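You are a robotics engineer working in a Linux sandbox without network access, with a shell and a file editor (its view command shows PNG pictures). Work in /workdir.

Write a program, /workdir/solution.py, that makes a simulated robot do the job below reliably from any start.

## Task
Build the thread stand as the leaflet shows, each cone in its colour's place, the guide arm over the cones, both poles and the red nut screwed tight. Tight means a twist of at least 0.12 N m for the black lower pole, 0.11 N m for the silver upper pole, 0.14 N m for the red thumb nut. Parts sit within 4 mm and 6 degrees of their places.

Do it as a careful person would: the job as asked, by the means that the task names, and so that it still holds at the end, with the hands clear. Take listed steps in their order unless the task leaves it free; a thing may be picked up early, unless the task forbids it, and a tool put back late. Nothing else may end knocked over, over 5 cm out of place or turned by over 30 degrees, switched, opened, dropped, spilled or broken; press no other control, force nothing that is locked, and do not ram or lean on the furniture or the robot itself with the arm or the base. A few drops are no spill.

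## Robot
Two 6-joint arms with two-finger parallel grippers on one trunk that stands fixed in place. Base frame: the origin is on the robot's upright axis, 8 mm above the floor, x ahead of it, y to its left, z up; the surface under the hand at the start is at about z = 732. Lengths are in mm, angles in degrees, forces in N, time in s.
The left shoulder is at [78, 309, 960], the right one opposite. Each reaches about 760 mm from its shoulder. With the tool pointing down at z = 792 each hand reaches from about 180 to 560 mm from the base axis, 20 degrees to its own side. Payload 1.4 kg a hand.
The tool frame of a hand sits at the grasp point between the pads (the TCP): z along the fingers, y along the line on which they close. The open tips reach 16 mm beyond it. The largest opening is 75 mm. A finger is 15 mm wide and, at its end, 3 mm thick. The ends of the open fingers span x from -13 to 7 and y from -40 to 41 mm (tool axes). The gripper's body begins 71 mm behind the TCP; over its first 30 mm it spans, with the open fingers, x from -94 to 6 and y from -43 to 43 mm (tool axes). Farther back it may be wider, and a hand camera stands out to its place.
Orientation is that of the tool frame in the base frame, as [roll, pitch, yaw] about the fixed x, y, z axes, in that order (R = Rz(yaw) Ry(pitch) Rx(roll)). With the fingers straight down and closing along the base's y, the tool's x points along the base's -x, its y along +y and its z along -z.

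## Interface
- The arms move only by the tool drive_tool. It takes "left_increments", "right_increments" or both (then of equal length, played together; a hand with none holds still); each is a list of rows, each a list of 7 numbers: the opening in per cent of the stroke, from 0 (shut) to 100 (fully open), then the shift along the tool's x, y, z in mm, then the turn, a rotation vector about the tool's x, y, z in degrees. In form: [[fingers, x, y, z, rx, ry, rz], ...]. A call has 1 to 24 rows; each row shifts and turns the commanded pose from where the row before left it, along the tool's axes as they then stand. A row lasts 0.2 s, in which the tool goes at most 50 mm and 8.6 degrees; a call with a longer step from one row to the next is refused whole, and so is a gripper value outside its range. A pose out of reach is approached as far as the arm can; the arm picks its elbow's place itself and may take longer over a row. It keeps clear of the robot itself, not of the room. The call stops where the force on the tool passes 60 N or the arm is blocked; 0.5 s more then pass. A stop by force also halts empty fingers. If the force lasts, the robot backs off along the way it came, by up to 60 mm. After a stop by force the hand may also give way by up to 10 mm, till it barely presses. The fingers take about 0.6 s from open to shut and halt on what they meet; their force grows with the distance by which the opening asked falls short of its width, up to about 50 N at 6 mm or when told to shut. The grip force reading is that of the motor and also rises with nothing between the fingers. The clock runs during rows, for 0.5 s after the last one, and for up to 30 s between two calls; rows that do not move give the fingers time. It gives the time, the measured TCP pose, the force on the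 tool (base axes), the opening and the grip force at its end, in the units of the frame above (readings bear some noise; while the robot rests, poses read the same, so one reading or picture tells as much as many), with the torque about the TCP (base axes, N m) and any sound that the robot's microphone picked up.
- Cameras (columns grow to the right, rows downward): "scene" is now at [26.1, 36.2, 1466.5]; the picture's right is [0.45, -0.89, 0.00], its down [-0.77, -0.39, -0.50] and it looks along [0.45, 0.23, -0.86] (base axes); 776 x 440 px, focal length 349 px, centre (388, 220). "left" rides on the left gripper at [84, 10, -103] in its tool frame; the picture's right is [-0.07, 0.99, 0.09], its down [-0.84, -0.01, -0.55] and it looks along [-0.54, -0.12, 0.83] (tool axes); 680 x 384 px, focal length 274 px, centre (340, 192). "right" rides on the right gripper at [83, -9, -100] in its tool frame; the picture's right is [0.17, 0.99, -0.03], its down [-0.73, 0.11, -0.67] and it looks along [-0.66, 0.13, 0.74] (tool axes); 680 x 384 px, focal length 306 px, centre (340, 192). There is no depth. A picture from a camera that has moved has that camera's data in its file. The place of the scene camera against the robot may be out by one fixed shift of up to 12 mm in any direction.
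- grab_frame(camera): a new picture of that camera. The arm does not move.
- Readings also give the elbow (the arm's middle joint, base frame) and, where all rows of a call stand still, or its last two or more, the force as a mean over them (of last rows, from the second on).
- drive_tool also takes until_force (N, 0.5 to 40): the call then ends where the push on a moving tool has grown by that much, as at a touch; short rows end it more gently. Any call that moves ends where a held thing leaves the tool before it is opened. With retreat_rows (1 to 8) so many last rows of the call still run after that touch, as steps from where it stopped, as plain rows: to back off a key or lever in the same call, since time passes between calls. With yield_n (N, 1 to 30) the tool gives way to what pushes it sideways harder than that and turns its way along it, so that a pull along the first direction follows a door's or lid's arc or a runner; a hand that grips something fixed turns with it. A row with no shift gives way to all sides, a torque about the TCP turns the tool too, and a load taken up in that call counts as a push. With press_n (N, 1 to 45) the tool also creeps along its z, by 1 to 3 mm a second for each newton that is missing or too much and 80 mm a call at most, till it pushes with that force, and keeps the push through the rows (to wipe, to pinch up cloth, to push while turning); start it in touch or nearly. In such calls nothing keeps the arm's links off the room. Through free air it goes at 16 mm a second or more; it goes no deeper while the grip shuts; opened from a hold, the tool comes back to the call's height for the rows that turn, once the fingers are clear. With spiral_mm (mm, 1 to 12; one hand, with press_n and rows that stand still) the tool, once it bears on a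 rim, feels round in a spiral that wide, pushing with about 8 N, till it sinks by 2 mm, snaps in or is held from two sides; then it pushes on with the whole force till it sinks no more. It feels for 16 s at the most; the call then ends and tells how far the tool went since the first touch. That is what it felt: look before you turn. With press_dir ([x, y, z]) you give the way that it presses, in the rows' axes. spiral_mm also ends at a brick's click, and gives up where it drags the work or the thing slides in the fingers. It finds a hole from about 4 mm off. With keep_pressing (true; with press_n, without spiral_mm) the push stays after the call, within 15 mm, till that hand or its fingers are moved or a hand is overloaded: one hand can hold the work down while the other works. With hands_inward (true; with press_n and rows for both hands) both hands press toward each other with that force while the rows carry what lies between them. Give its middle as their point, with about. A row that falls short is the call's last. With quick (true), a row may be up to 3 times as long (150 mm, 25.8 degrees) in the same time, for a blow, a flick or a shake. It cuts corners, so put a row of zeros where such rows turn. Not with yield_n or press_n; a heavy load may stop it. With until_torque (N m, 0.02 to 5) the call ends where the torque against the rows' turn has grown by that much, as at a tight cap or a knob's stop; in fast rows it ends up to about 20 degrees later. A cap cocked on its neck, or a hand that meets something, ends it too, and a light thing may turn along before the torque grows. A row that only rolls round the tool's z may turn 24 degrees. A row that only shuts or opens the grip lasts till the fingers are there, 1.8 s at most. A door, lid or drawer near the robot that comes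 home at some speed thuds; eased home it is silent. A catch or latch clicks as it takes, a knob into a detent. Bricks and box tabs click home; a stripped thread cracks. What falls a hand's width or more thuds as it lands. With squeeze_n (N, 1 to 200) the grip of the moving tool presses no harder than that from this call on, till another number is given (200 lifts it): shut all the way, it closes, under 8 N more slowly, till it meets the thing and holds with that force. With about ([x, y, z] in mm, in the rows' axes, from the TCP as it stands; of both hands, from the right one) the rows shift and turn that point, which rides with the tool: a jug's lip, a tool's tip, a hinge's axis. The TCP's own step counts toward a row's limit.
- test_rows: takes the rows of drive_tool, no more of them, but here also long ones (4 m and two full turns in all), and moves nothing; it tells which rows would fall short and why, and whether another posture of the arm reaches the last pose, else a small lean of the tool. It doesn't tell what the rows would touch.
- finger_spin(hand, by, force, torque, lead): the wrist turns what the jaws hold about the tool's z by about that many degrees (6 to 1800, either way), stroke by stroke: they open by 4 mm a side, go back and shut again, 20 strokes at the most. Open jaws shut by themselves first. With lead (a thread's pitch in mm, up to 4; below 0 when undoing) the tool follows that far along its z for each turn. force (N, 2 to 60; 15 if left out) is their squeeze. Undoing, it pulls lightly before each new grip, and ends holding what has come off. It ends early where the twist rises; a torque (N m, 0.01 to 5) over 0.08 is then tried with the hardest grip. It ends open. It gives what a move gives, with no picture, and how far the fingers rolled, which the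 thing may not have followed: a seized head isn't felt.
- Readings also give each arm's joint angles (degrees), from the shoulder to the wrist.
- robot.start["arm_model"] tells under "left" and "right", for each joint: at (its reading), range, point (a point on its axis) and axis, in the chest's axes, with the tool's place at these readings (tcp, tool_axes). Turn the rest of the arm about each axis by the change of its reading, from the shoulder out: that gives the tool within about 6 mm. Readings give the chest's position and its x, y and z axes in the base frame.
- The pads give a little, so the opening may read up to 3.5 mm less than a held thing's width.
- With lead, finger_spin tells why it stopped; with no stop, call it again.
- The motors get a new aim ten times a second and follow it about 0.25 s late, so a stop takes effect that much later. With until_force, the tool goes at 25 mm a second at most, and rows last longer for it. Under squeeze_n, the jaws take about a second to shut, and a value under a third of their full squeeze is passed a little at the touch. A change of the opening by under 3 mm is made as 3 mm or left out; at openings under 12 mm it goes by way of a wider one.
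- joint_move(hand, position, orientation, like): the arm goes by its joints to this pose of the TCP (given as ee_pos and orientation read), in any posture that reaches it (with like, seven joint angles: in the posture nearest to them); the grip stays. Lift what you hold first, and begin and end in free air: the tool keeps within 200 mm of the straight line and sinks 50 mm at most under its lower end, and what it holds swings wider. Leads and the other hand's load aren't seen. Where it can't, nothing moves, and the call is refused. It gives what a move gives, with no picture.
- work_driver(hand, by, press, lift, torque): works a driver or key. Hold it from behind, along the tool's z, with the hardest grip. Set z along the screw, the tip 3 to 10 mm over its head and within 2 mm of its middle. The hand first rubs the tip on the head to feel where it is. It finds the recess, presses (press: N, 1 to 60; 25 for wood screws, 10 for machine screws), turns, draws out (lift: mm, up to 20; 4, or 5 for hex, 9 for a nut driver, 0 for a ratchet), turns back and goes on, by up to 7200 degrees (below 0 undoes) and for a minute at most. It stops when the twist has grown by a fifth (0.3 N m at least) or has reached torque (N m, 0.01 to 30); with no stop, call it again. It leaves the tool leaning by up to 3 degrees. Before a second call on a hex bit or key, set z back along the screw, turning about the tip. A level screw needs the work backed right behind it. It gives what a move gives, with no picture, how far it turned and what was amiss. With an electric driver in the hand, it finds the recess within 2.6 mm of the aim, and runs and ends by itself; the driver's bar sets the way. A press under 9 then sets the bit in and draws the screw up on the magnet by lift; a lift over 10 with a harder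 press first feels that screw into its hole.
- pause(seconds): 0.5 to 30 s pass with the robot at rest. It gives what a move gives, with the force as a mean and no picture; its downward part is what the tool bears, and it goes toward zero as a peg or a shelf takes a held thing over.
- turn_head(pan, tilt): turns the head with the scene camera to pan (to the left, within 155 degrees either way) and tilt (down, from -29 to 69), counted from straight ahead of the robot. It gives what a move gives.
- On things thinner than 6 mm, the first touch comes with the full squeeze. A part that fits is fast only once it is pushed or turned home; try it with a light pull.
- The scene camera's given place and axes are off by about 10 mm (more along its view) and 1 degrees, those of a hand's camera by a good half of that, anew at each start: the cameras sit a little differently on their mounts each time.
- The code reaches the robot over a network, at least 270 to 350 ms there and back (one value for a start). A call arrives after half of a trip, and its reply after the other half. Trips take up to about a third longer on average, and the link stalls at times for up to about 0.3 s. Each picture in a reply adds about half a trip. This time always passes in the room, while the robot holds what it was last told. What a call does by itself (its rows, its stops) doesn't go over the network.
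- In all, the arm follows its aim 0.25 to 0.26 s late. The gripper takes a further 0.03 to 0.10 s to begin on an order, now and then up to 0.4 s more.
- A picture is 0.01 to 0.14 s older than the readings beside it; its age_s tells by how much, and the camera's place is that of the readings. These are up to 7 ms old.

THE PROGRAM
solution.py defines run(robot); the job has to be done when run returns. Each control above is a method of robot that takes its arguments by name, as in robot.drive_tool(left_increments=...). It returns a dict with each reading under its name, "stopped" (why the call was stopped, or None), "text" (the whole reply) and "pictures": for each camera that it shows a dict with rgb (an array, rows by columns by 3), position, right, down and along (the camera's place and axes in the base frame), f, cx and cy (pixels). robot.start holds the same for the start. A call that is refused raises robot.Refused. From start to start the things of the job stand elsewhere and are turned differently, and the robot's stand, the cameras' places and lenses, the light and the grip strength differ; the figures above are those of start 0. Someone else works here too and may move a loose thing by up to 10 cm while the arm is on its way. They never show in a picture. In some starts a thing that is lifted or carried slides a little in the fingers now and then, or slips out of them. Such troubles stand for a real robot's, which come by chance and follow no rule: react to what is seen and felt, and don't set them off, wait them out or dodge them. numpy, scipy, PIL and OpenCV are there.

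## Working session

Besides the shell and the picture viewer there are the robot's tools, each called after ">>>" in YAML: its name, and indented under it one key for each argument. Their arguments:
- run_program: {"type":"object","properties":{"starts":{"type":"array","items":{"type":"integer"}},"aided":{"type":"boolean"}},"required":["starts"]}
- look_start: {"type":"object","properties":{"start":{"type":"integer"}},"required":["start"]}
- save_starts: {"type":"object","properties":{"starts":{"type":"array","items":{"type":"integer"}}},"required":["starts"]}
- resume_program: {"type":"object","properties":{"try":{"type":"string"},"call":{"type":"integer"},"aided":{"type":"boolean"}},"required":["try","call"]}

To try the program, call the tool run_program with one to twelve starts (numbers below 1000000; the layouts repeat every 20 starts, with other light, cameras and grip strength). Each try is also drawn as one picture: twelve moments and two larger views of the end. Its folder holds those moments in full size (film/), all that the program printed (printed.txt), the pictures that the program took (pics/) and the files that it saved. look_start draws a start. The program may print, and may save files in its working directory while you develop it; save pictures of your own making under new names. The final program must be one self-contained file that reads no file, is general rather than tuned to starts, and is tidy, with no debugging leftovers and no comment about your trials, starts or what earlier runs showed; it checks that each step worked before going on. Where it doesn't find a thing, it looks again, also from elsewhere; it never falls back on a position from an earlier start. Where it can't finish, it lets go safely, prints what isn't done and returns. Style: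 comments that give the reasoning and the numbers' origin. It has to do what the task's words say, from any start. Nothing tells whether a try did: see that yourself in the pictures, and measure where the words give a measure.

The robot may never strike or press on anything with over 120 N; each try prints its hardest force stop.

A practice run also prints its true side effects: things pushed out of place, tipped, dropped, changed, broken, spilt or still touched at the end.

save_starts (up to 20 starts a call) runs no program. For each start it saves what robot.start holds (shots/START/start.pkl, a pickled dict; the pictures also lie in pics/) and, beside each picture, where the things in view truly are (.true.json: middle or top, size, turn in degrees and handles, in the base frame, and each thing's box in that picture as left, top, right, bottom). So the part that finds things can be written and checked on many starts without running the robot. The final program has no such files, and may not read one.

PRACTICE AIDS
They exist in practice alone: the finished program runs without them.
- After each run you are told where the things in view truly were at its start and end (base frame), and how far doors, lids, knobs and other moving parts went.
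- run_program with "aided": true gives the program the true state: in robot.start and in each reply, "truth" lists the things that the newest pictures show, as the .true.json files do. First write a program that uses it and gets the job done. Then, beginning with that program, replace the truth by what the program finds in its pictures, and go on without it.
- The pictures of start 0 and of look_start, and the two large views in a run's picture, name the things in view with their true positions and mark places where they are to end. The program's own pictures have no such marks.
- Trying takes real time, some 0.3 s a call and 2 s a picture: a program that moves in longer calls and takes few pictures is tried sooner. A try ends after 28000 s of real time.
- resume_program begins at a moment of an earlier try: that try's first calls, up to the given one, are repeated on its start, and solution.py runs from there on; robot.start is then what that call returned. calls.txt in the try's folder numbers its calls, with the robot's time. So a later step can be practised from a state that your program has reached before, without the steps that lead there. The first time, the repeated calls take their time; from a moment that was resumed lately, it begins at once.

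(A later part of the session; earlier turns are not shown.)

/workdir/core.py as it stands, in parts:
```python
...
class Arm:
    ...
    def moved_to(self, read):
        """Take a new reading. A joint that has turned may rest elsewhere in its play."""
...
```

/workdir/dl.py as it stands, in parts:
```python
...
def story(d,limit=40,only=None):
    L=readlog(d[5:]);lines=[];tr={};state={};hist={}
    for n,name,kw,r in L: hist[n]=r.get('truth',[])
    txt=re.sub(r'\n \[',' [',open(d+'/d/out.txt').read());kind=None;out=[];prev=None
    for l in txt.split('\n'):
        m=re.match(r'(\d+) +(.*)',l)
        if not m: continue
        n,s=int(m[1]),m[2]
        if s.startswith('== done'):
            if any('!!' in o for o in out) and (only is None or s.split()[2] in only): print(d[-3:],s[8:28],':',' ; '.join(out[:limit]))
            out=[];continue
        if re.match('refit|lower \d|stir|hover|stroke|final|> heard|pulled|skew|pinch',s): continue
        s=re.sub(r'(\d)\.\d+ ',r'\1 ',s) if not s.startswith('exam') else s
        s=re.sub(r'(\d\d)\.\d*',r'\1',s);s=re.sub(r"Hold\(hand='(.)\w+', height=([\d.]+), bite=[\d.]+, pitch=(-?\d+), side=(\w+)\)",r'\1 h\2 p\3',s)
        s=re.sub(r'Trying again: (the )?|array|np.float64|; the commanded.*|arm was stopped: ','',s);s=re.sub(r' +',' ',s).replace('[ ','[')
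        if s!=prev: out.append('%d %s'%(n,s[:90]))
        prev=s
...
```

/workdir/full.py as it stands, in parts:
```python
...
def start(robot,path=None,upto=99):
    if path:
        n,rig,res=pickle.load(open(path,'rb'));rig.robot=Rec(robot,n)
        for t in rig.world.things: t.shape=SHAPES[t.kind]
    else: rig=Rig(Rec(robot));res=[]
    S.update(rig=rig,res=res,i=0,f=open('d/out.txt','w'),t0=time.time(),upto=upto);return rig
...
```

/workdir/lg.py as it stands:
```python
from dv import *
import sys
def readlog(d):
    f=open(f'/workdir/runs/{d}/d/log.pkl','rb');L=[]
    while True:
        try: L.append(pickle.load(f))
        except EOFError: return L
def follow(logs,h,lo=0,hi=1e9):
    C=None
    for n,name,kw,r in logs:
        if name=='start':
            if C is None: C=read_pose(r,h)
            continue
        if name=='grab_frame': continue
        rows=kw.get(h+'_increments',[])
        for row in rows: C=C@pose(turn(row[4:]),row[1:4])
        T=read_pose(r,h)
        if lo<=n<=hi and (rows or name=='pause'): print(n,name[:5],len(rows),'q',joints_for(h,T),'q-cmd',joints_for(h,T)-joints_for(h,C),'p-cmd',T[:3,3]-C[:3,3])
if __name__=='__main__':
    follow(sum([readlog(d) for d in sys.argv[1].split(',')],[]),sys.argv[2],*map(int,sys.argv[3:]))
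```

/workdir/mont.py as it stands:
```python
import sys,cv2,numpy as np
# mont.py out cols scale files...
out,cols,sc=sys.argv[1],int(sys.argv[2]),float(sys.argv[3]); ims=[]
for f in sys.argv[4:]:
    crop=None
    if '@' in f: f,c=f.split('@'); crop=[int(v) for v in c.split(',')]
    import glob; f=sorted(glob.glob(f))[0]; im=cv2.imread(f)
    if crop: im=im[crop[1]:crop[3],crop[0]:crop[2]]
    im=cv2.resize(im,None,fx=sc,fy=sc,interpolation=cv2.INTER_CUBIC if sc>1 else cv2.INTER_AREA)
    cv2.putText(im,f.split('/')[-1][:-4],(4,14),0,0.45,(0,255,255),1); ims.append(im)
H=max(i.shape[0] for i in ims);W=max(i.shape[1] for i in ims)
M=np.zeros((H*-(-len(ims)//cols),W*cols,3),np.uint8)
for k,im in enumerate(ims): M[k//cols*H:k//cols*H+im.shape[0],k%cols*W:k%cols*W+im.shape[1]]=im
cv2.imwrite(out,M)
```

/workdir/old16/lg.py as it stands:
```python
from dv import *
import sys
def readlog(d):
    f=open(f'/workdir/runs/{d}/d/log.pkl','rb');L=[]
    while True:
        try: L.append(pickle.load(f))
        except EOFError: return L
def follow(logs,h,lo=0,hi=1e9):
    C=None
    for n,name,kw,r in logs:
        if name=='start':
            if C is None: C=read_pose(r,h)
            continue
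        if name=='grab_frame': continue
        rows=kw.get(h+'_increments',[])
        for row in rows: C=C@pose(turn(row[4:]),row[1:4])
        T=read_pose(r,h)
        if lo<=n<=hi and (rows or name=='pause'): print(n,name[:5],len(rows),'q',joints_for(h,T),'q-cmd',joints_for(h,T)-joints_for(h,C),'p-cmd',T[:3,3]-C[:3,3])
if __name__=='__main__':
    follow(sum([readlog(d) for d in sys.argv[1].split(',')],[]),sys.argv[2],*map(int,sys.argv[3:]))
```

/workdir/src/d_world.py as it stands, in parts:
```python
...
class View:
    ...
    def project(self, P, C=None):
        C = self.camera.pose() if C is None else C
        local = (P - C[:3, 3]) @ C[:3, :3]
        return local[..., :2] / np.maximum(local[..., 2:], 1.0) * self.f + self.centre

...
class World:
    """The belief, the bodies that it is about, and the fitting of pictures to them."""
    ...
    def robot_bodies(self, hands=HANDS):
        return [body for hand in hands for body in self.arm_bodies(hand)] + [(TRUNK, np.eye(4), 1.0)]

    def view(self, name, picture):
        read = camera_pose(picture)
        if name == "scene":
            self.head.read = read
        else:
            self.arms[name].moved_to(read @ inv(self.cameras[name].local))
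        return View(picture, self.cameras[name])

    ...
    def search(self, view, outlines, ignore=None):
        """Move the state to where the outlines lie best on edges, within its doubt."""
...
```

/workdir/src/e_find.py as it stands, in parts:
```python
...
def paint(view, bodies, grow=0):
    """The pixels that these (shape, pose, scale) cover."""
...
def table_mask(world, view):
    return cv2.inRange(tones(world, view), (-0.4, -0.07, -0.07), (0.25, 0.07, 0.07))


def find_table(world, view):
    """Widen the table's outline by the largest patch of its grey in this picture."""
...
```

```bash
cd /workdir; grep -n "left the tool" runs/*/d/out.txt | cut -c1-110; cat > p.py <<'E'
from lg import *
import re
for d in sorted(glob.glob('runs/*')):
    if not os.path.exists(d+'/d/log.pkl'): continue
    try: L=readlog(d[5:])
    except Exception as e: continue
    for i,(k,name,kw,r) in enumerate(L):
        if 'left the tool' in str(r.get('stopped')):
            h='left' if 'left_increments' in kw else 'right';j=i-1
            while L[j][1]!='drive_tool': j-=1
            print(d[5:],k,len(kw[h+'_increments']),r['stopped'][:20],'from',np.round(L[j][3][h+'_ee_pos']),'to',np.round(r[h+'_ee_pos']),L[j][3][h+'_finger_gap'],max(x[0] for x in kw[h+'_increments']))
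E
python3 p.py
```

```text
runs/016_start107/d/out.txt:324:1216   > stopped in row 3 (left hand): the held thing left the tool; the comma
runs/017_start111/d/out.txt:91:422   > heard: thud | stopped in row 16 (left hand): the held thing left the to
runs/017_start111/d/out.txt:92:422 !! Trying again: the left arm was stopped: stopped in row 16 (left hand): t
runs/019_start134/d/out.txt:7:86   > stopped in row 12 (left hand): the held thing left the tool; the commande
runs/019_start135/d/out.txt:7:88   > stopped in row 10 (left hand): the held thing left the tool; the commande
runs/027_start200/d/out.txt:91:423   > stopped in row 5 (left hand): the held thing left the tool; the command
runs/029_start309/d/out.txt:179:895   > stopped in row 5 (left hand): the held thing left the tool; the comman
runs/029_start309/d/out.txt:180:895 !! Trying again: the left arm was stopped: stopped in row 5 (left hand): t
runs/029_start314/d/out.txt:208:1055   > stopped in row 6 (left hand): the held thing left the tool; the comma
runs/029_start314/d/out.txt:209:1055  stroke 4 0.05 -0.8 0.7631578947368421 stopped in row 6 (left hand): the 
runs/030_start407/d/out.txt:204:858   > stopped in row 6 (left hand): the held thing left the tool; the comman
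runs/030_start407/d/out.txt:205:858 !! Trying again: the left arm was stopped: stopped in row 6 (left hand): t
runs/030_start414/d/out.txt:7:82   > stopped in row 8 (left hand): the held thing left the tool; the commanded
runs/030_start414/d/out.txt:8:83   > stopped in row 10 (left hand): the held thing left the tool; the commande
runs/030_start414/d/out.txt:12:105   > stopped in row 4 (left hand): the held thing left the tool; the command
runs/030_start416/d/out.txt:62:319   > heard: thud | stopped in row 13 (right hand): the held thing left the t
runs/030_start416/d/out.txt:63:319 !! Trying again: the right arm was stopped: stopped in row 13 (right hand):
016_start107 1216 4 stopped in row 3 (le from [ 584.  202. 1042.] to [ 604.  199. 1092.] 29.8 0.0
017_start111 422 20 stopped in row 16 (l from [220. 565. 799.] to [508. 311. 956.] 19.6 0.0
019_start134 86 12 stopped in row 12 (l from [660. 173. 775.] to [624. 182. 773.] 25.1 0.0
019_start135 88 12 stopped in row 10 (l from [657.  80. 797.] to [636.  87. 800.] 21.4 0.0
027_start200 423 5 stopped in row 5 (le from [254. 525. 753.] to [255. 524. 783.] 19.5 0.0
029_start309 895 16 stopped in row 5 (le from [350.  31. 802.] to [428. -42. 880.] 20.0 0.0
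029_start314 1055 15 stopped in row 6 (le from [ 626.  176. 1026.] to [ 616.  188. 1003.] 28.1 0.0
030_start407 858 16 stopped in row 6 (le from [434.  70. 780.] to [529.  45. 894.] 20.1 0.0
030_start414 82 12 stopped in row 8 (le from [659. 173. 774.] to [647. 178. 780.] 24.5 0.0
030_start414 83 19 stopped in row 10 (l from [647. 178. 780.] to [631. 182. 775.] 6.1 0.0
030_start414 105 7 stopped in row 4 (le from [648. 175. 777.] to [644. 177. 781.] 22.0 0.0
030_start416 319 14 stopped in row 13 (r from [ 396. -332.  879.] to [ 522. -151.  894.] 6.4 0.0
```

```bash
cd /workdir; python3 dl.py 031_start422 60; python3 dl.py 031_start436 60 6 7 8
```

```text
422 4 fit_part lower pol : 71 lower pole [523 -64 756] 3 l h95 p36 True ; 92 DROP lower pole [554 116 61] ; 92 !! left None ; 103 examined lower pole 0.95 [552 101 735] (([552, 102 , 735]), 0) True ; 103 lower pole [552 102 735] 1 l h95 p36 True ; 141 rest [0 0 -6.79] m 0 F [-1.5, 0.0, -3.9] 15 ; 145 left [0 0 -6.84] m 0 F [4.9, -1.6, 0.0] 34
422 6 fit_part spindle t : 260 spindle [462 -93 743] 1 r h60 p36 True ; 279 DROP spindle [472 -61 62] ; 279 !! right None ; 284 spindle [491 -131 743] 2 r h60 p36 True ; 319 rest [0 0 -15] m 1 F [1.5, 2.2, 2.8] 6.5 ; 322 left [0 0 -13] m 0 F [4.2, 5.0, -1.3] 25
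422 end t=862 real 698 c : 326 spindle [519 -169 743] 12 l h60 p56 True ; 345 DROP spindle [581 -29 211] ; 345 !! left None ; 357 examined spindle 0.61 [506 -162 762] (([551, -166, 759]), 90) False ; 357 !! no hand can bring a spindle to its seat ; 367 examined spindle 0.54 [515 -167 756] (([492, -87, 759]), 90) False ; 367 !! no hand can bring a spindle to its seat ; 377 examined spindle 0.74 [398 160 757] (([424, 173, 757]), 90) False ; 377 spindle [424 173 757] 97 l h85 p72 True ; 399 !! spindle slipped out of the fingers ; 411 examined spindle 0.56 [515 -169 756 ] (([500, -97, 759]), 90) False ; 411 !! no hand can bring a spindle to its seat ; 421 examined spindle 0.57 [431 58 754 ] (([523, 68, 739]), 90) False ; 421 !! no hand can bring a spindle to its seat ; 431 examined spindle 0.55 [516 -167 756] (([557, -174, 759]), 90) False ; 431 !! no hand can bring a spindle to its seat ; 441 examined spindle 0.73 [401 138 749] (([422, 77, 757]), 90) False ; 441 spindle [422 77 757] 79 l h60 p56 True ; 444 FAILED eat) for seat in far}
436 6 fit_part spindle t : 405 stand moved ((4.941591706793845), (4.025242966932551)) 0.62>0.95 ; 405 spindle [415 -237 745] 5 r h60 p36 True ; 423 DROP spindle [475 -148 68] ; 423 !! right None ; 428 spindle [410 -283 745] 3 r h60 p36 True ; 451 rest [-0 0 -14] m 1 F [2.8, 2.9, 0.3] 6.5 ; 454 left [0 0 -13] m 0 F [5.5, 5.2, -2.1] 25/workdir/dl.py:15: SyntaxWarning: invalid escape sequence '\d'
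  if re.match('refit|lower \d|stir|hover|stroke|final|> heard|pulled|skew|pinch',s): continue
/workdir/dl.py:15: SyntaxWarning: invalid escape sequence '\d'
  if re.match('refit|lower \d|stir|hover|stroke|final|> heard|pulled|skew|pinch',s): continue
```

```bash
cd /workdir; sed -i "s/re.match('refit|lower/re.match(r'refit|lower/" dl.py; R=runs/031_start422/d; ls $R | grep scene | tr '\n' ' '; python3 mont.py m.png 2 2 $R/0260_scene.png@200,100,600,400 $R/0284_scene.png@200,100,600,400 $R/0326_scene.png@200,100,600,400 $R/0349_scene.png@200,100,600,400
```

```text
0000_scene.png 0004_scene.png 0006_scene.png 0008_scene.png 0047_scene.png 0071_scene.png 0095_scene.png 0096_scene.png 0097_scene.png 0146_scene.png 0260_scene.png 0283_scene.png 0284_scene.png 0326_scene.png 0349_scene.png 0350_scene.png 0351_scene.png 0359_scene.png 0360_scene.png 0361_scene.png 0369_scene.png 0370_scene.png 0371_scene.png 0403_scene.png 0404_scene.png 0405_scene.png 0413_scene.png 0414_scene.png 0415_scene.png 0423_scene.png 0424_scene.png 0425_scene.png 0433_scene.png 0434_scene.png 0435_scene.png 0446_scene.png 
```

View /workdir/m.png

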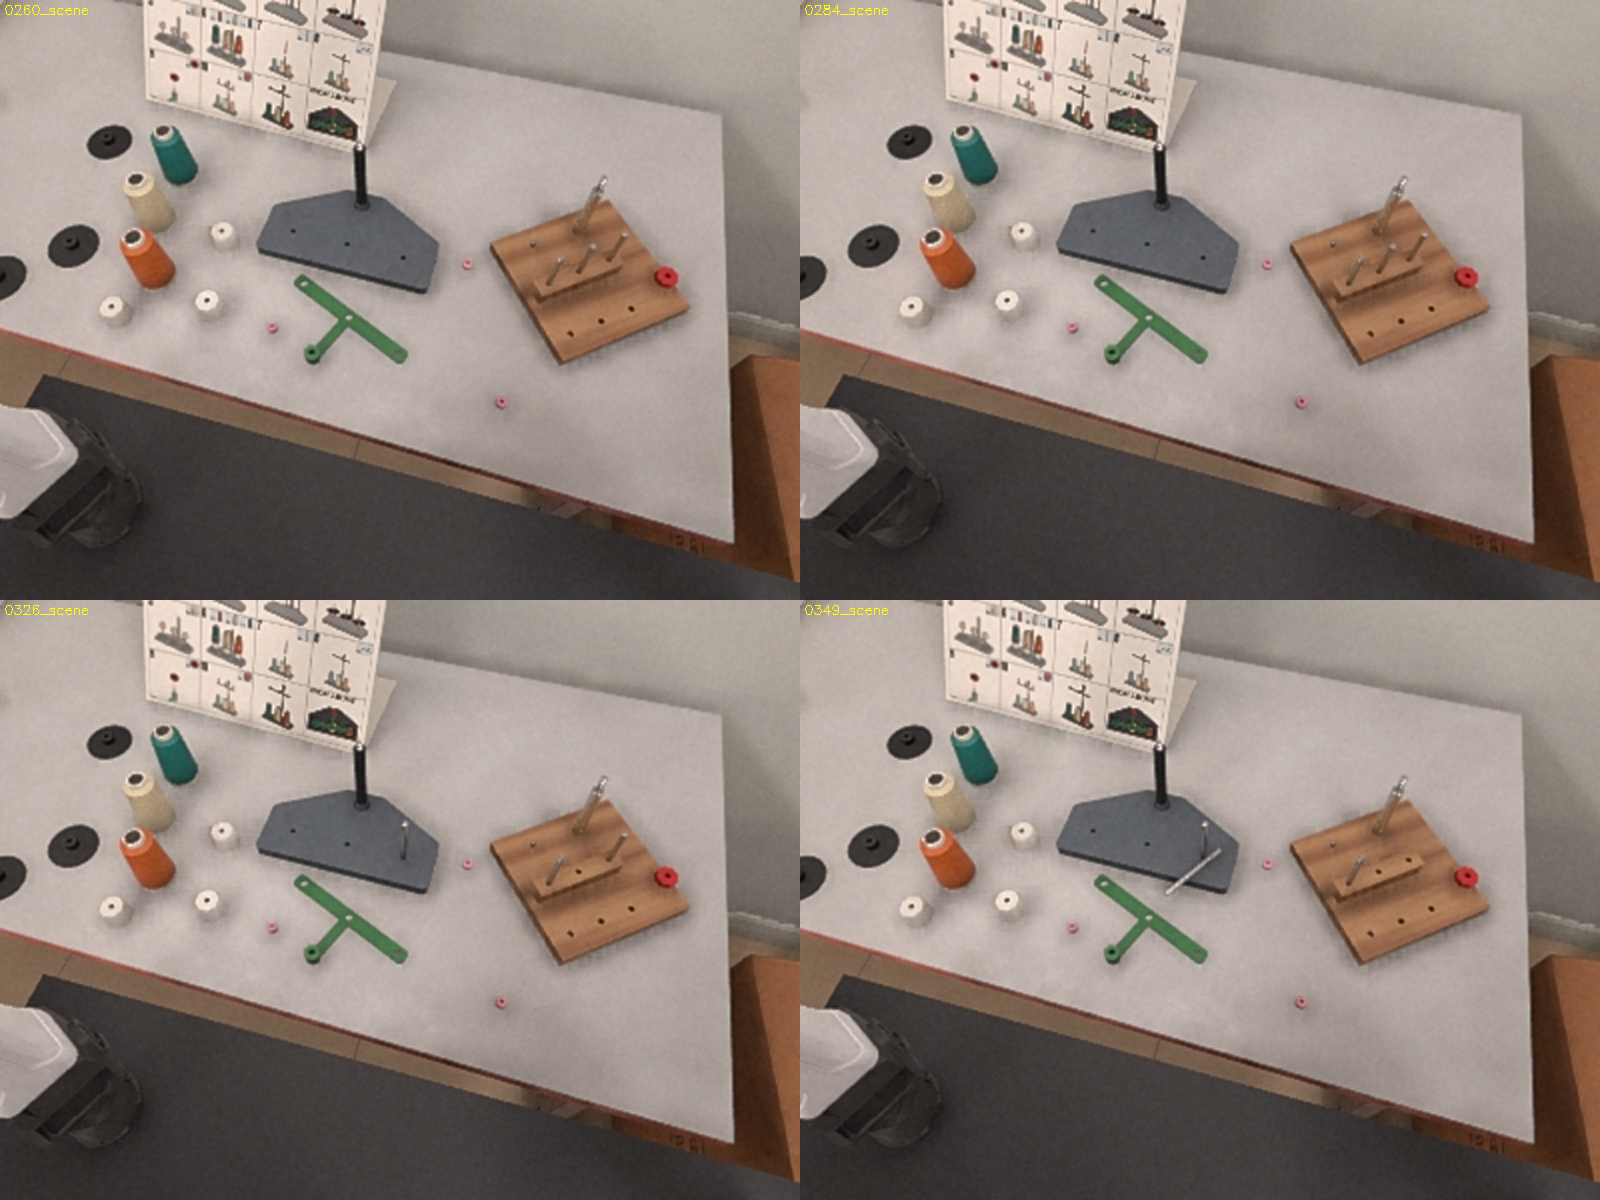

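```bash
cd /workdir; for s in 424 426; do sed -n '/done 4 /,/done 5 /p' runs/031_start$s/d/out.txt | tail -22 | cut -c1-150; grep "stand moved" runs/031_start$s/d/out.txt; done; grep -h "stand moved" runs/030*/d/out.txt runs/031*/d/out.txt | sed 's/np.float64//g; s/\(\.[0-9]\)[0-9]\{3,\}/\1/g' | tr '\n' ';'; cat fy.py
```

```text
166  stroke 3 0.10 4.3 0.963855421686747 None
175  stroke 4 0.11 4.2 0.9878048780487805 None
182  stroke 5 0.11 3.6 0.9647058823529412 None
189  stroke 6 0.11 3.8 0.9879518072289156 None
195  stroke 7 0.12 3.9 1.0 None
198 refit lower pole 1.7 mm 0.3 deg 0.48>0.95
201  stroke 8 0.13 4.3 0.9518072289156626 None
208  stroke 9 0.06 3.3 0.6987951807228916 None
215  stroke 10 0.08 3.0 0.2976190476190476 None
223  stroke 11 0.03 3.1 0.9176470588235294 None
229  stroke 12 0.22 2.8 0.7058823529411765 None
235   > stopped in row 3 (left hand): the torque grew by the amount asked; the commanded pose is now the measured one
235  stroke 13 -0.15 2.7 0.9176470588235294 stopped in row 3 (left hand): the torque grew by the amount asked; the commanded pose is now the measured 
241   > stopped in row 3 (left hand): the torque grew by the amount asked; the commanded pose is now the measured one
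241  stroke 14 -0.13 2.7 0.9294117647058824 stopped in row 3 (left hand): the torque grew by the amount asked; the commanded pose is now the measured 
247   > stopped in row 3 (left hand): the torque grew by the amount asked; the commanded pose is now the measured one
247  stroke 15 -0.19 2.7 0.9058823529411765 stopped in row 3 (left hand): the torque grew by the amount asked; the commanded pose is now the measured 
255   > stopped in row 3 (left hand): the torque grew by the amount asked; the commanded pose is now the measured one
255  stroke 16 -0.17 2.5 0.9058823529411765 stopped in row 3 (left hand): the torque grew by the amount asked; the commanded pose is now the measured 
258 refit lower pole 2.8 mm 0.8 deg 0.53>0.86
269  final [ 0.4  -0.02  0.46  0.21  0.04  0.24  0.4   0.45] -0.22524473976181092 0.10209232726335284
271 == done 5 screw lower pole t=474 real 371 cpu 47
273 stand moved (np.float64(12.216794926527061), np.float64(21.677560040991654)) 0.42>0.95
163 == done 4 fit_part lower pole t=337 real 265 cpu 58
164 strokes (Hold(hand='left', height=95, bite=11, pitch=36, side=None), np.float64(31.88861867987481), np.float64(-68.11138132012519))
177  stroke 0 0.09 3.2 0.8454545454545455 None
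184  stroke 1 0.01 2.8 0.8545454545454545 None
192  stroke 2 0.14 2.6 0.8348623853211009 None
198  stroke 3 0.07 2.5 0.8017241379310345 None
205  stroke 4 0.12 2.2 0.17699115044247787 None
212  stroke 5 0.10 1.8 0.6814159292035398 None
218  stroke 6 0.12 1.5 0.8482142857142857 None
223  stroke 7 0.10 1.1 0.8918918918918919 None
229  stroke 8 0.11 0.7 0.911504424778761 None
237   > stopped in row 9 (left hand): the torque grew by the amount asked; the commanded pose is now the measured one
237  stroke 9 -0.14 0.5 0.8879310344827587 stopped in row 9 (left hand): the torque grew by the amount asked; the commanded pose is now the measured o
243   > stopped in row 3 (left hand): the torque grew by the amount asked; the commanded pose is now the measured one
243  stroke 10 -0.19 0.2 0.8256880733944955 stopped in row 3 (left hand): the torque grew by the amount asked; the commanded pose is now the measured 
251  final [0.13 0.53 0.59] 0.20034217411071786 0.09592470382085261
253 == done 5 screw lower pole t=504 real 376 cpu 61
255 stand moved (np.float64(14.469093176510961), np.float64(19.25069785332155)) 0.56>0.95
470 stand moved (np.float64(3.7657577521972425), np.float64(1.7450591585998452)) 0.62>0.87
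423 stand moved ((2.1), (0.3)) 0.88>0.94;255 stand moved ((3.6), (0.4)) 0.83>1.00;353 stand moved ((2.6), (0.0)) 0.87>1.00;336 stand moved ((7.4), (2.4)) 0.56>0.98;229 stand moved ((2.7), (1.1)) 0.80>1.00;217 stand moved ((5.2), (7.2)) 0.62>0.96;273 stand moved ((12.2), (21.6)) 0.42>0.95;255 stand moved ((14.4), (19.2)) 0.56>0.95;470 stand moved ((3.7), (1.7)) 0.62>0.87;405 stand moved ((4.9), (4.0)) 0.62>0.95;"""true and believed foot pose at each checkpoint"""
import sys,re;sys.path[:0]=['/workdir']
from lg import *
import pickle
for d in sorted(glob.glob(f'runs/{sys.argv[1]}*')):
    L=readlog(d[5:]);marks={int(m[1]):m[2] for l in open(d+'/d/out.txt') for m in [re.match(r'(\d+) == done (\w+)',l)] if m}
    f=None;out=[];prev=None;pe=None
    for n,name,kw,r in L:
        for t in r.get('truth',[]):
            if NAME.get(t['name'])=='foot':
                f=t;cur=(*t['centre'][:2],t['yaw'])
                if prev is None or np.abs(np.subtract(cur,prev)).max()>1.4: out.append('[%d T %.0f %.0f %.0f]'%(n,*cur));prev=cur
        if n in marks and f:
            _,rig,_=pickle.load(open(f'{d}/d/ck_{n}.pkl','rb'));T=rig.world.one('foot').pose();e=wrap(heading(T[:3,0])-f['yaw'])
            if pe is None or abs(e-pe)>0.7: out.append('%s:%.1f'%(marks[n],e));pe=e
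    print(d[5:],*out)
```

```bash
cd /workdir; python3 fy.py 031 | cut -c1-420; python3 fy.py 030 | cut -c1-300; for s in 421 422 423 425 428 436; do echo $s $(sed -n '/done 4 /,/done 5 /p' runs/031_start$s/d/out.txt | grep -c "stroke.*stopped") $(sed -n '/done 4 /,/done 5 /p' runs/031_start$s/d/out.txt | grep final | cut -c1-70); done
```

```text
031_start421
031_start422
031_start423
031_start424
031_start425
031_start426
031_start428
031_start436 [165 T 527 -46 -94] 4:-0.4 6:3.6
030_start407 [683 T 555 170 -50] 17:0.1
030_start409 [119 T 541 -8 -85] [150 T 539 -8 -84] 4:-2.6 [237 T 537 -6 -84] 8:-1.8
030_start413 [128 T 568 171 -118] 4:-1.5 [696 T 565 172 -118]
030_start414 [133 T 607 143 -41] 4:0.8 6:-1.8 [670 T 613 147 -43] 15:0.3 22:1.1 25:0.4
030_start415 [373 T 581 110 -112] 9:-1.4 [690 T 582 108 -113] 18:-0.3 25:-1.3
030_start416 [77 T 527 -46 -94] 4:0.2 6:7.4 [278 T 528 -51 -87] 7:0.4
030_start419 [110 T 543 162 -47] 5:-0.8
030_start420 [247 T 528 178 -60] 7:-0.2
421 0
422 2 256 final [0.09 0.25 0.29 0.22 0.28 0.2 0.22 0.23] 0.112699482771450
423 0
425 2 282 final [0.47 0.75] 0.3732783253284069 0.10294958503494127
428 2 239 final [0.07 0.15 0.26 0.27 0.22 0.22 0.17 0.3 ] 0.101111843111830
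436 2 401 final [0.42 0.52] 0.05049346371298924 0.09423340734152832
```

```bash
cd /workdir; python3 dl.py 031_start428 60 end;  python3 dl.py 031_start424 60 end; python3 dl.py 031_start423 12; python3 dl.py 031_start436 16 end
```

```text
428 end t=798 real 655 c : 320 spindle [464 -225 749] 7 r h60 p36 True ; 341 DROP spindle [547 -169 123] ; 341 !! right None ; 352 examined spindle 0.92 [459 -221 769] (([481, -227, 765]), 90) False ; 352 !! no hand can bring a spindle to its seat ; 362 examined spindle 0.52 [446 -235 765 ] (([470, -219, 765 ]), 90) False ; 362 !! no hand can bring a spindle to its seat ; 372 examined spindle 0.49 [446 -235 765 ] (([472, -218, 765]), 90) False ; 372 !! no hand can bring a spindle to its seat ; 382 examined spindle 0.68 [457 -219 759] (([485, -236, 765 ]), 90) False ; 382 spindle [485 -236 765 ] 212 r h60 p108 [[0 -0 0. ] [300 -383 745]] ; 395 > stops so far: 1, the hardest at 66 N | stopped in row 2 (right hand): the force on the t ; 396 > stops so far: 1, the hardest at 66 N ; 397 > stops so far: 2, the hardest at 66 N | stopped in row 2 (right hand): the force on the t ; 398 > stops so far: 2, the hardest at 66 N ; 400 > stops so far: 3, the hardest at 69 N | stopped in row 1 (right hand): the force on the t ; 401 > stops so far: 3, the hardest at 69 N ; 404 !! spindle slipped out of the fingers ; 405 > stops so far: 3, the hardest at 69 N ; 416 examined spindle 0.91 [464 -226 762] (([506, -144, 765]), 90) False ; 416 !! no hand can bring a spindle to its seat ; 417 > stops so far: 3, the hardest at 69 N ; 426 examined spindle 1.00 [470 -226 762] (([476 , -244, 765]), 90) False ; 426 !! no hand can bring a spindle to its seat ; 427 > stops so far: 3, the hardest at 69 N ; 436 examined spindle 1.00 [466 -224 762] (([506, -144, 765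]), 90) False ; 436 FAILED Traceback (most recent call last): ; 437 > stops so far: 3, the hardest at 69 N
424 end t=866 real 699 c : 330 spindle [409 -321 752] 8 r h60 p36 True ; 347 DROP spindle [507 -272 184] ; 347 !! right None ; 358 examined spindle 1.00 [397 -314 772] (([411, -334, 768]), 90) False ; 358 !! no hand can bring a spindle to its seat ; 368 examined spindle 0.83 [405 -340 764] (([411, -293, 768]), 90) False ; 368 spindle [411 -293 768] 75 r h60 p48 True ; 386 !! spindle slipped out of the fingers ; 398 examined spindle 0.81 [423 -255 768] (([498, -344, 768]), 90) False ; 398 spindle [498 -344 768] 86 r h85 p66 True ; 416 !! spindle slipped out of the fingers ; 428 examined spindle 0.87 [399 -309 768] (([398 , -339, 768]), 90) False ; 428 spindle [398 -339 768] 113 r h85 p78 True ; 434 > stops so far: 1, the hardest at 60 N | stopped in row 2 (right hand): the force on the t ; 435 > stops so far: 1, the hardest at 60 N ; 438 > stops so far: 2, the hardest at 64 N | stopped in row 2 (right hand): the force on the t ; 439 > stops so far: 2, the hardest at 64 N ; 444 !! spindle slipped out of the fingers ; 445 > stops so far: 2, the hardest at 64 N ; 448 forgot [('nut', [368, -351]), ('upper pole', [475, -269])] found 16 ; 450 examined spindle 0.00 [394 -209 768] [] False ; 452 > stops so far: 2, the hardest at 64 N ; 457 examined spindle 0.82 [809 -282 748] (([857 , -191 , 748]), 90) False ; 457 !! no hand can bring a spindle to its seat ; 458 > stops so far: 2, the hardest at 64 N ; 467 examined spindle 0.94 [384 -197 796] (([407, -278, 768]), 90) False ; 467 !! no hand can bring a spindle to its seat ; 468 > stops so far: 2, the hardest at 64 N ; 477 examined spindle 1.00 [384 -199 796] (([412, -167, 768]), 90) False ; 477 FAILED Traceback (most recent call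 last): ; 478 > stops so far: 2, the hardest at 64 N
423 end t=765 real 558 c : 73 lower pole [564 -188 766] 20 l h95 p66 True ; 88 DROP lower pole [637 -11 58] ; 88 !! left None ; 101 examined lower pole 0.50 [614 -57 753] (([645, -80, 753]), 90) False ; 110 examined lower pole 0.97 [524 21 754] (([614, -54, 754]), 90) False ; 110 lower pole [614 -54 754] 314 r h65 p-42 [[0. 0. 1. ] [430 -380 745]] ; 133 forgot [('lower pole', [430, -380])] found 1 ; 141 examined lower pole 0.48 [431 -379 754] (([293, -428, 754]), 90) False ; 149 examined lower pole 0.52 [533 -353 754] (([538, -309, 754]), 90) False ; 158 examined lower pole 0.54 [284 -410 754 ] (([405, -424, 754 ]), 90) False ; 175 examined lower pole 0.00 [504 -84 749] [] False ; 180 examined lower pole 0.00 [453 -50 754 ] [] False
436 end t=1342 real 1042 : 458 spindle [405 -330 745] 3 r h60 p36 True ; 476 DROP spindle [479 -310 166] ; 476 !! right None ; 487 examined spindle 0.53 [417 -239 766] (([426, -206, 758]), 0) False ; 487 spindle [426 -206 758] 3 r h60 p36 True ; 498 forgot [('spindle', [425, -198])] found 7 ; 498 !! spindle is no longer where it was ; 508 examined spindle 0.86 [456 -171 759] (([467, -161, 759 ]), 90) False ; 508 spindle [467 -161 759 ] 123 r h60 p72 True ; 522 !! spindle slipped out of the fingers ; 535 examined spindle 0.81 [457 -170 759] (([467, -164, 759]), 90) False ; 535 spindle [467 -164 759] 127 r h60 p72 True ; 557 !! spindle slipped out of the fingers ; 570 examined spindle 0.81 [457 -171 759 ] (([467, -161, 759]), 90) False ; 570 spindle [467 -161 759] 123 r h60 p72 True ; 587 !! spindle slipped out of the fingers
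```

```bash
cd /workdir; ls runs/031_start423/d | grep "^o01[0-3]" | tr '\n' ' '; ls runs/031_start436/d | grep "^o05[0-2]" | tr '\n' ' '; A=runs/031_start423/d; B=runs/031_start436/d; python3 mont.py m.png 2 0.6 $(ls $A/o01[1-3]*.jpg | head -6) $(ls $B/o051*.jpg | tail -2)
```

```text
o0103.jpg o0115.jpg o0117.jpg o0119.jpg o0127.jpg o0133.jpg o0135.jpg o0500.jpg o0501.jpg o0502.jpg o0511.jpg o0513.jpg o0515.jpg o0517.jpg o0519.jpg o0527.jpg o0528.jpg o0529.jpg 
```

View /workdir/m.png

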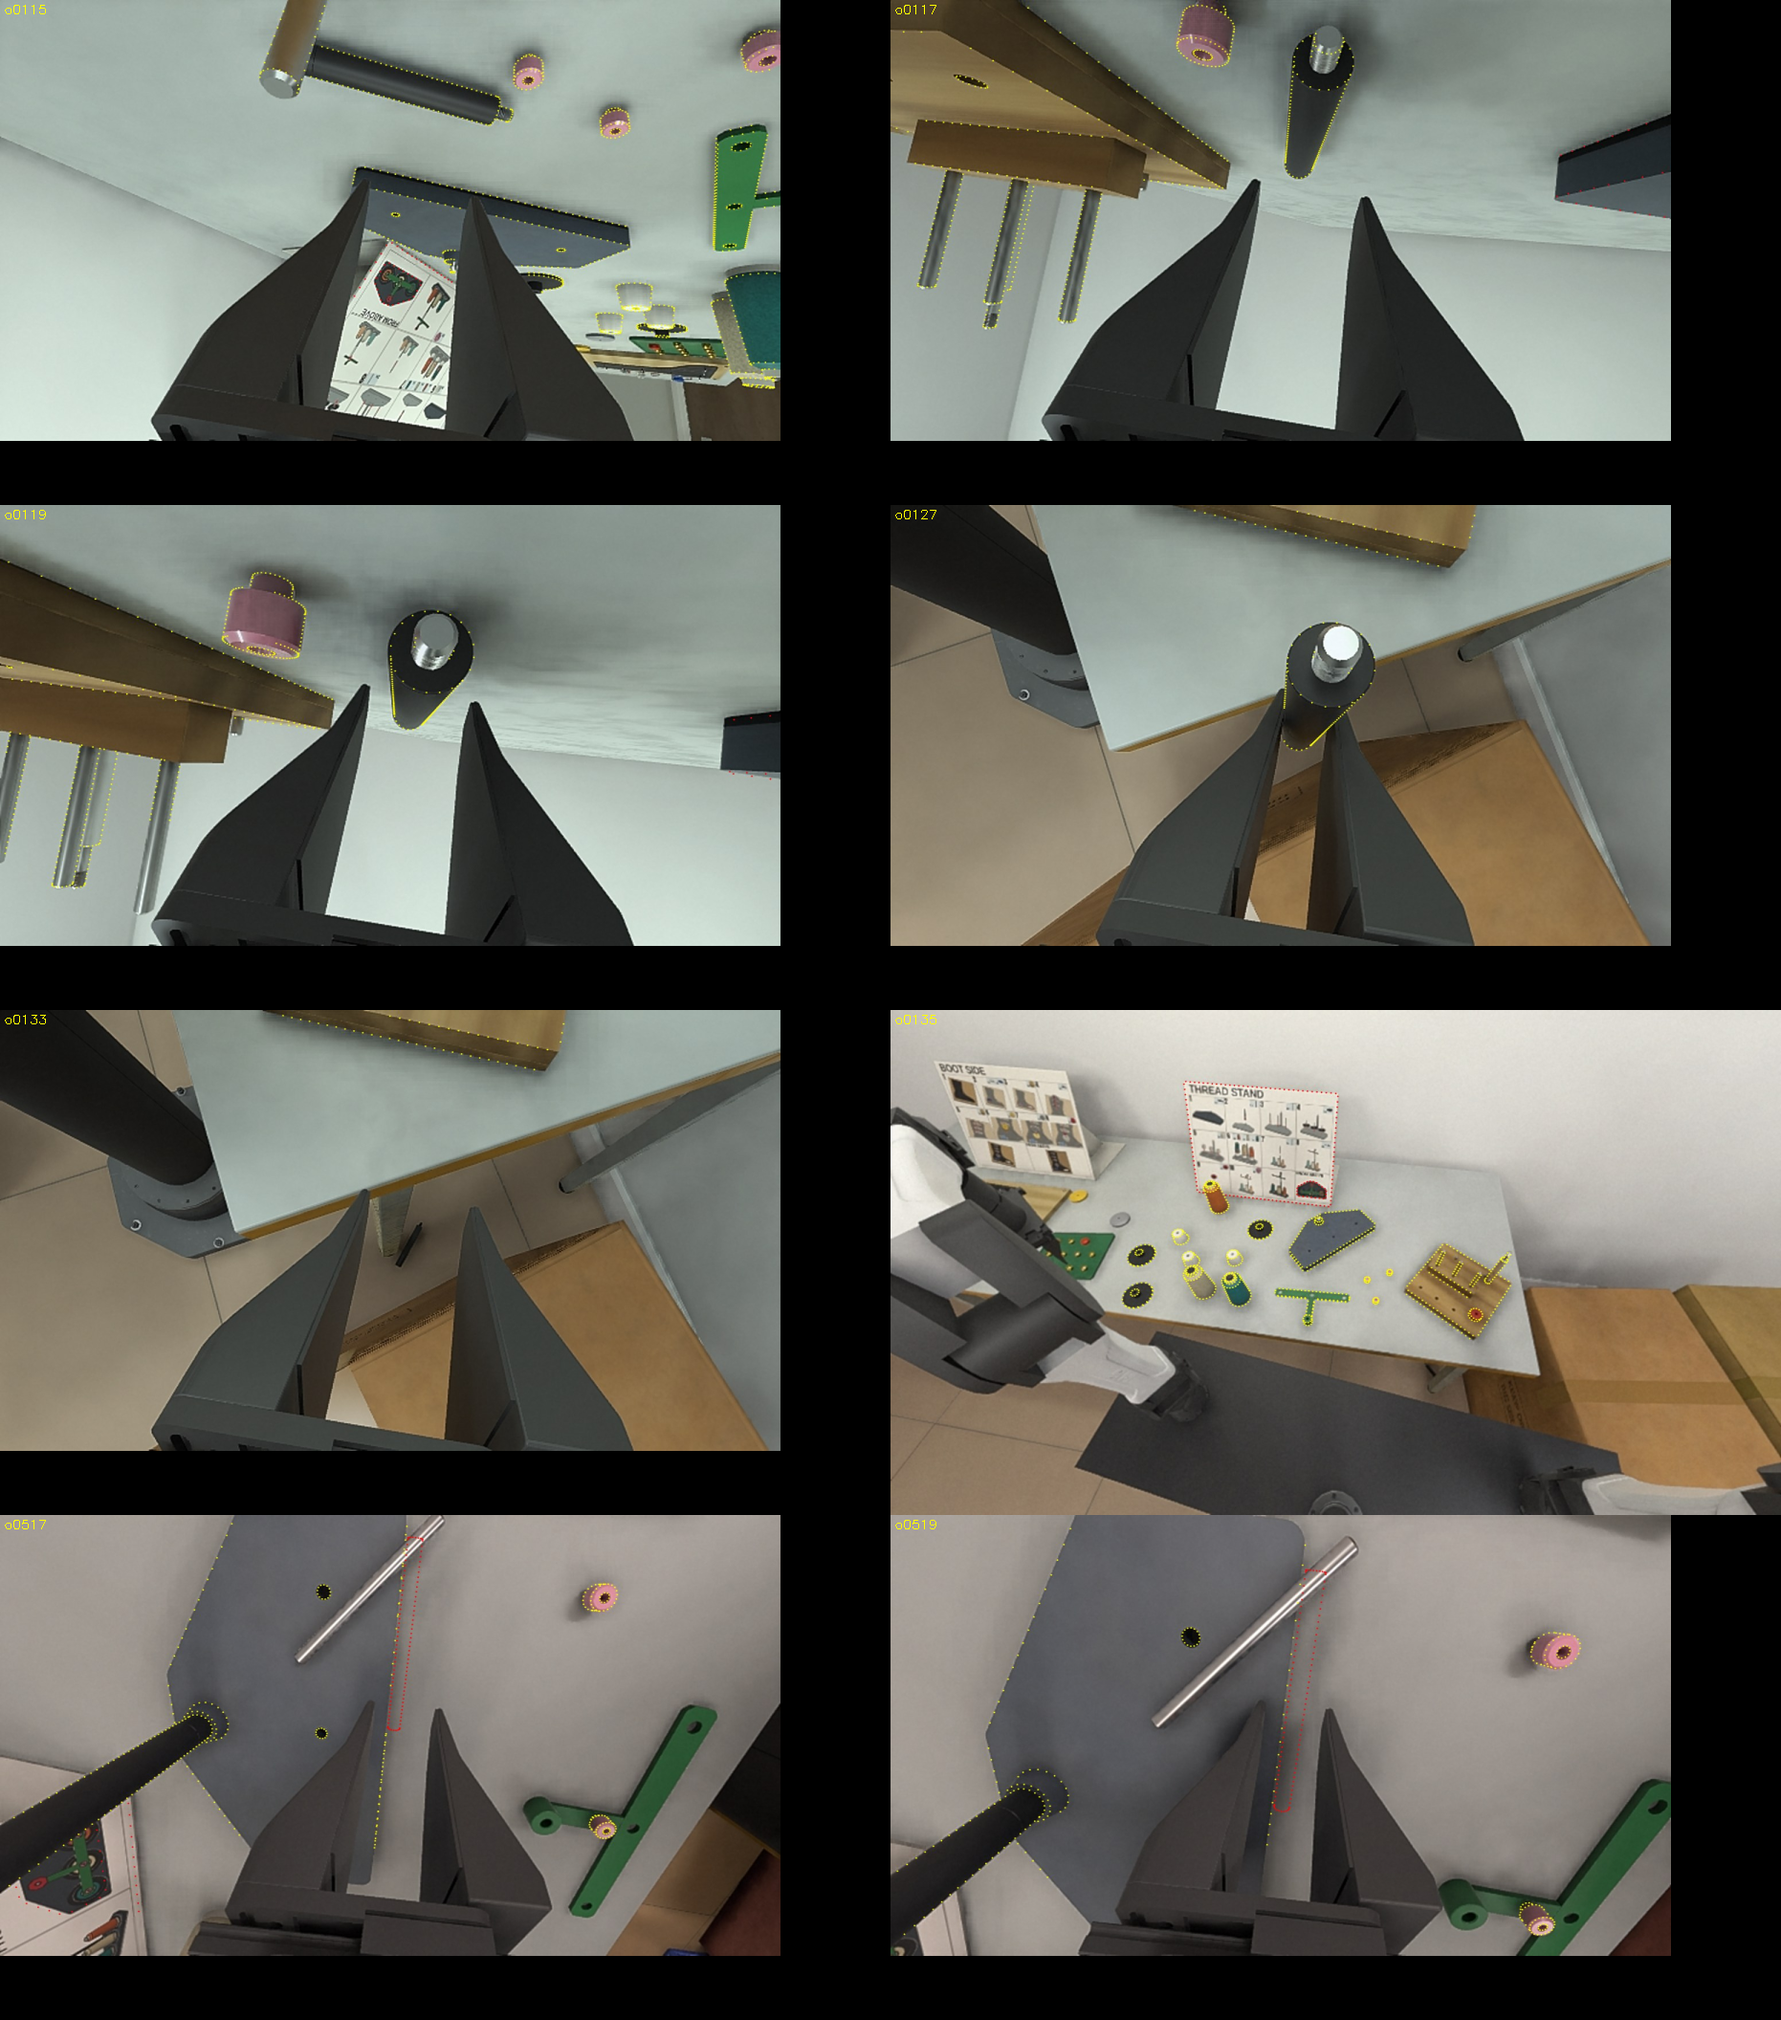

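```bash
cd /workdir; ls -d runs/*/d | sed 's/runs\///; s/\/d//; s/_start/_/' | tr '\n' ' '; cat > tb.py <<'E'
from lg import *
import re
def cases():
    seen={}
    for d in sorted(glob.glob('runs/*_start*'))[::-1]:
        m=re.search(r'start(\d+)$',d)
        if not m or not os.path.exists(d+'/d/log.pkl'): continue
        s=int(m[1])
        if s in seen: continue
        L=readlog(d[5:]);P=[r['pictures']['scene'] for n,name,kw,r in L[:12] if 'scene' in r['pictures']]
        if len(P)<4: continue
        seen[s]=1
        st=L[0][3]
        for p in list(st['pictures'].values())+P[1:]: p['rgb']=cv2.imread(d+'/'+p['rgb'])[...,::-1]
        yield s,st,P
if __name__=='__main__':
  ims=[]
  for s,st,P in sorted(cases(),key=lambda c:c[0]%20):
    w=World(st)
    for p in P: v=w.view('scene',p);find_table(w,v)
    print(s,int(cv2.contourArea(w.table_top)/1e4),end='; ')
E
python3 tb.py
```

```text
003_0 005_0 005_20 005_40 006_0 007_0 008_0 009_0 010_0 011_0 012_0 013_0 014_0 015_0 016_101 016_102 016_103 016_104 016_105 016_106 016_107 016_108 017_109 017_110 017_111 017_112 017_113 017_114 017_115 017_116 017_117 017_118 018_127 018_129 018_133 018_134 018_135 018_137 018_147 018_167 019_119 019_120 019_129 019_133 019_134 019_135 019_136 019_137 019_167 019_7 020_134 021_134 022_134 023_134 024_134 025_134 026_134 027_129 027_134 027_136 027_137 027_200 027_202 027_204 027_7 029_307 029_309 029_313 029_314 029_315 029_316 029_317 029_318 029_319 029_320 030_407 030_409 030_413 030_414 030_415 030_416 030_419 030_420 031_421 031_422 031_423 031_424 031_425 031_426 031_428 031_436 420 607; 320 84; 200 466; 120 172; 0 473; 421 1274; 101 472; 422 913; 202 1119; 102 378; 423 1354; 103 1341; 424 380; 204 407; 104 817; 425 1078; 105 822; 426 1014; 106 266; 407 426; 307 1126;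 7 139; 167 414; 147 454; 127 349; 107 473; 428 1009; 108 471; 409 1112; 309 776; 129 708; 109 949; 110 524; 111 318; 112 169; 413 518; 313 1153; 133 627; 113 401; 414 343; 314 1380; 134 620; 114 1312; 415 659; 315 1316; 135 740; 115 1146; 436 688; 416 437; 316 766; 136 587; 116 492; 317 966; 137 339; 117 506; 318 657; 118 769; 419 839; 319 587; 119 504; 
```

```bash
cd /workdir; cat > p.py <<'E'
from tb import *
ims=[];seen=set()
for s,st,P in sorted(cases(),key=lambda c:c[0]%20):
    if s%20 in seen: continue
    seen.add(s%20)
    w=World(st)
    v=w.view('scene',P[1])
    for h in HANDS: w.arms[h].moved_to(PARKED[h])
    mask=cv2.morphologyEx(table_mask(w,v),cv2.MORPH_OPEN,np.ones((7,7),np.uint8));mask[paint(v,w.robot_bodies(),12)]=0
    c=max(cv2.findContours(mask,cv2.RETR_EXTERNAL,cv2.CHAIN_APPROX_SIMPLE)[0],key=cv2.contourArea)
    im=v.rgb[...,::-1].astype(np.uint8).copy();cv2.polylines(im,[c],True,(0,0,255),2)
    q=v.project(np.array([(250,-400,738),(600,-400,738),(600,620,738),(250,620,738.)]));cv2.polylines(im,[q.astype(np.int32)],True,(0,255,255),1)
    cv2.putText(im,str(s),(150,40),0,1,(255,0,0),2);ims.append(cv2.resize(im[:400,100:700],None,fx=.6,fy=.6,interpolation=cv2.INTER_AREA))
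cv2.imwrite('m.png',np.vstack([np.hstack(ims[i:i+5]) for i in range(0,20,5)]))
E
python3 p.py
```

```text
(no output)
```

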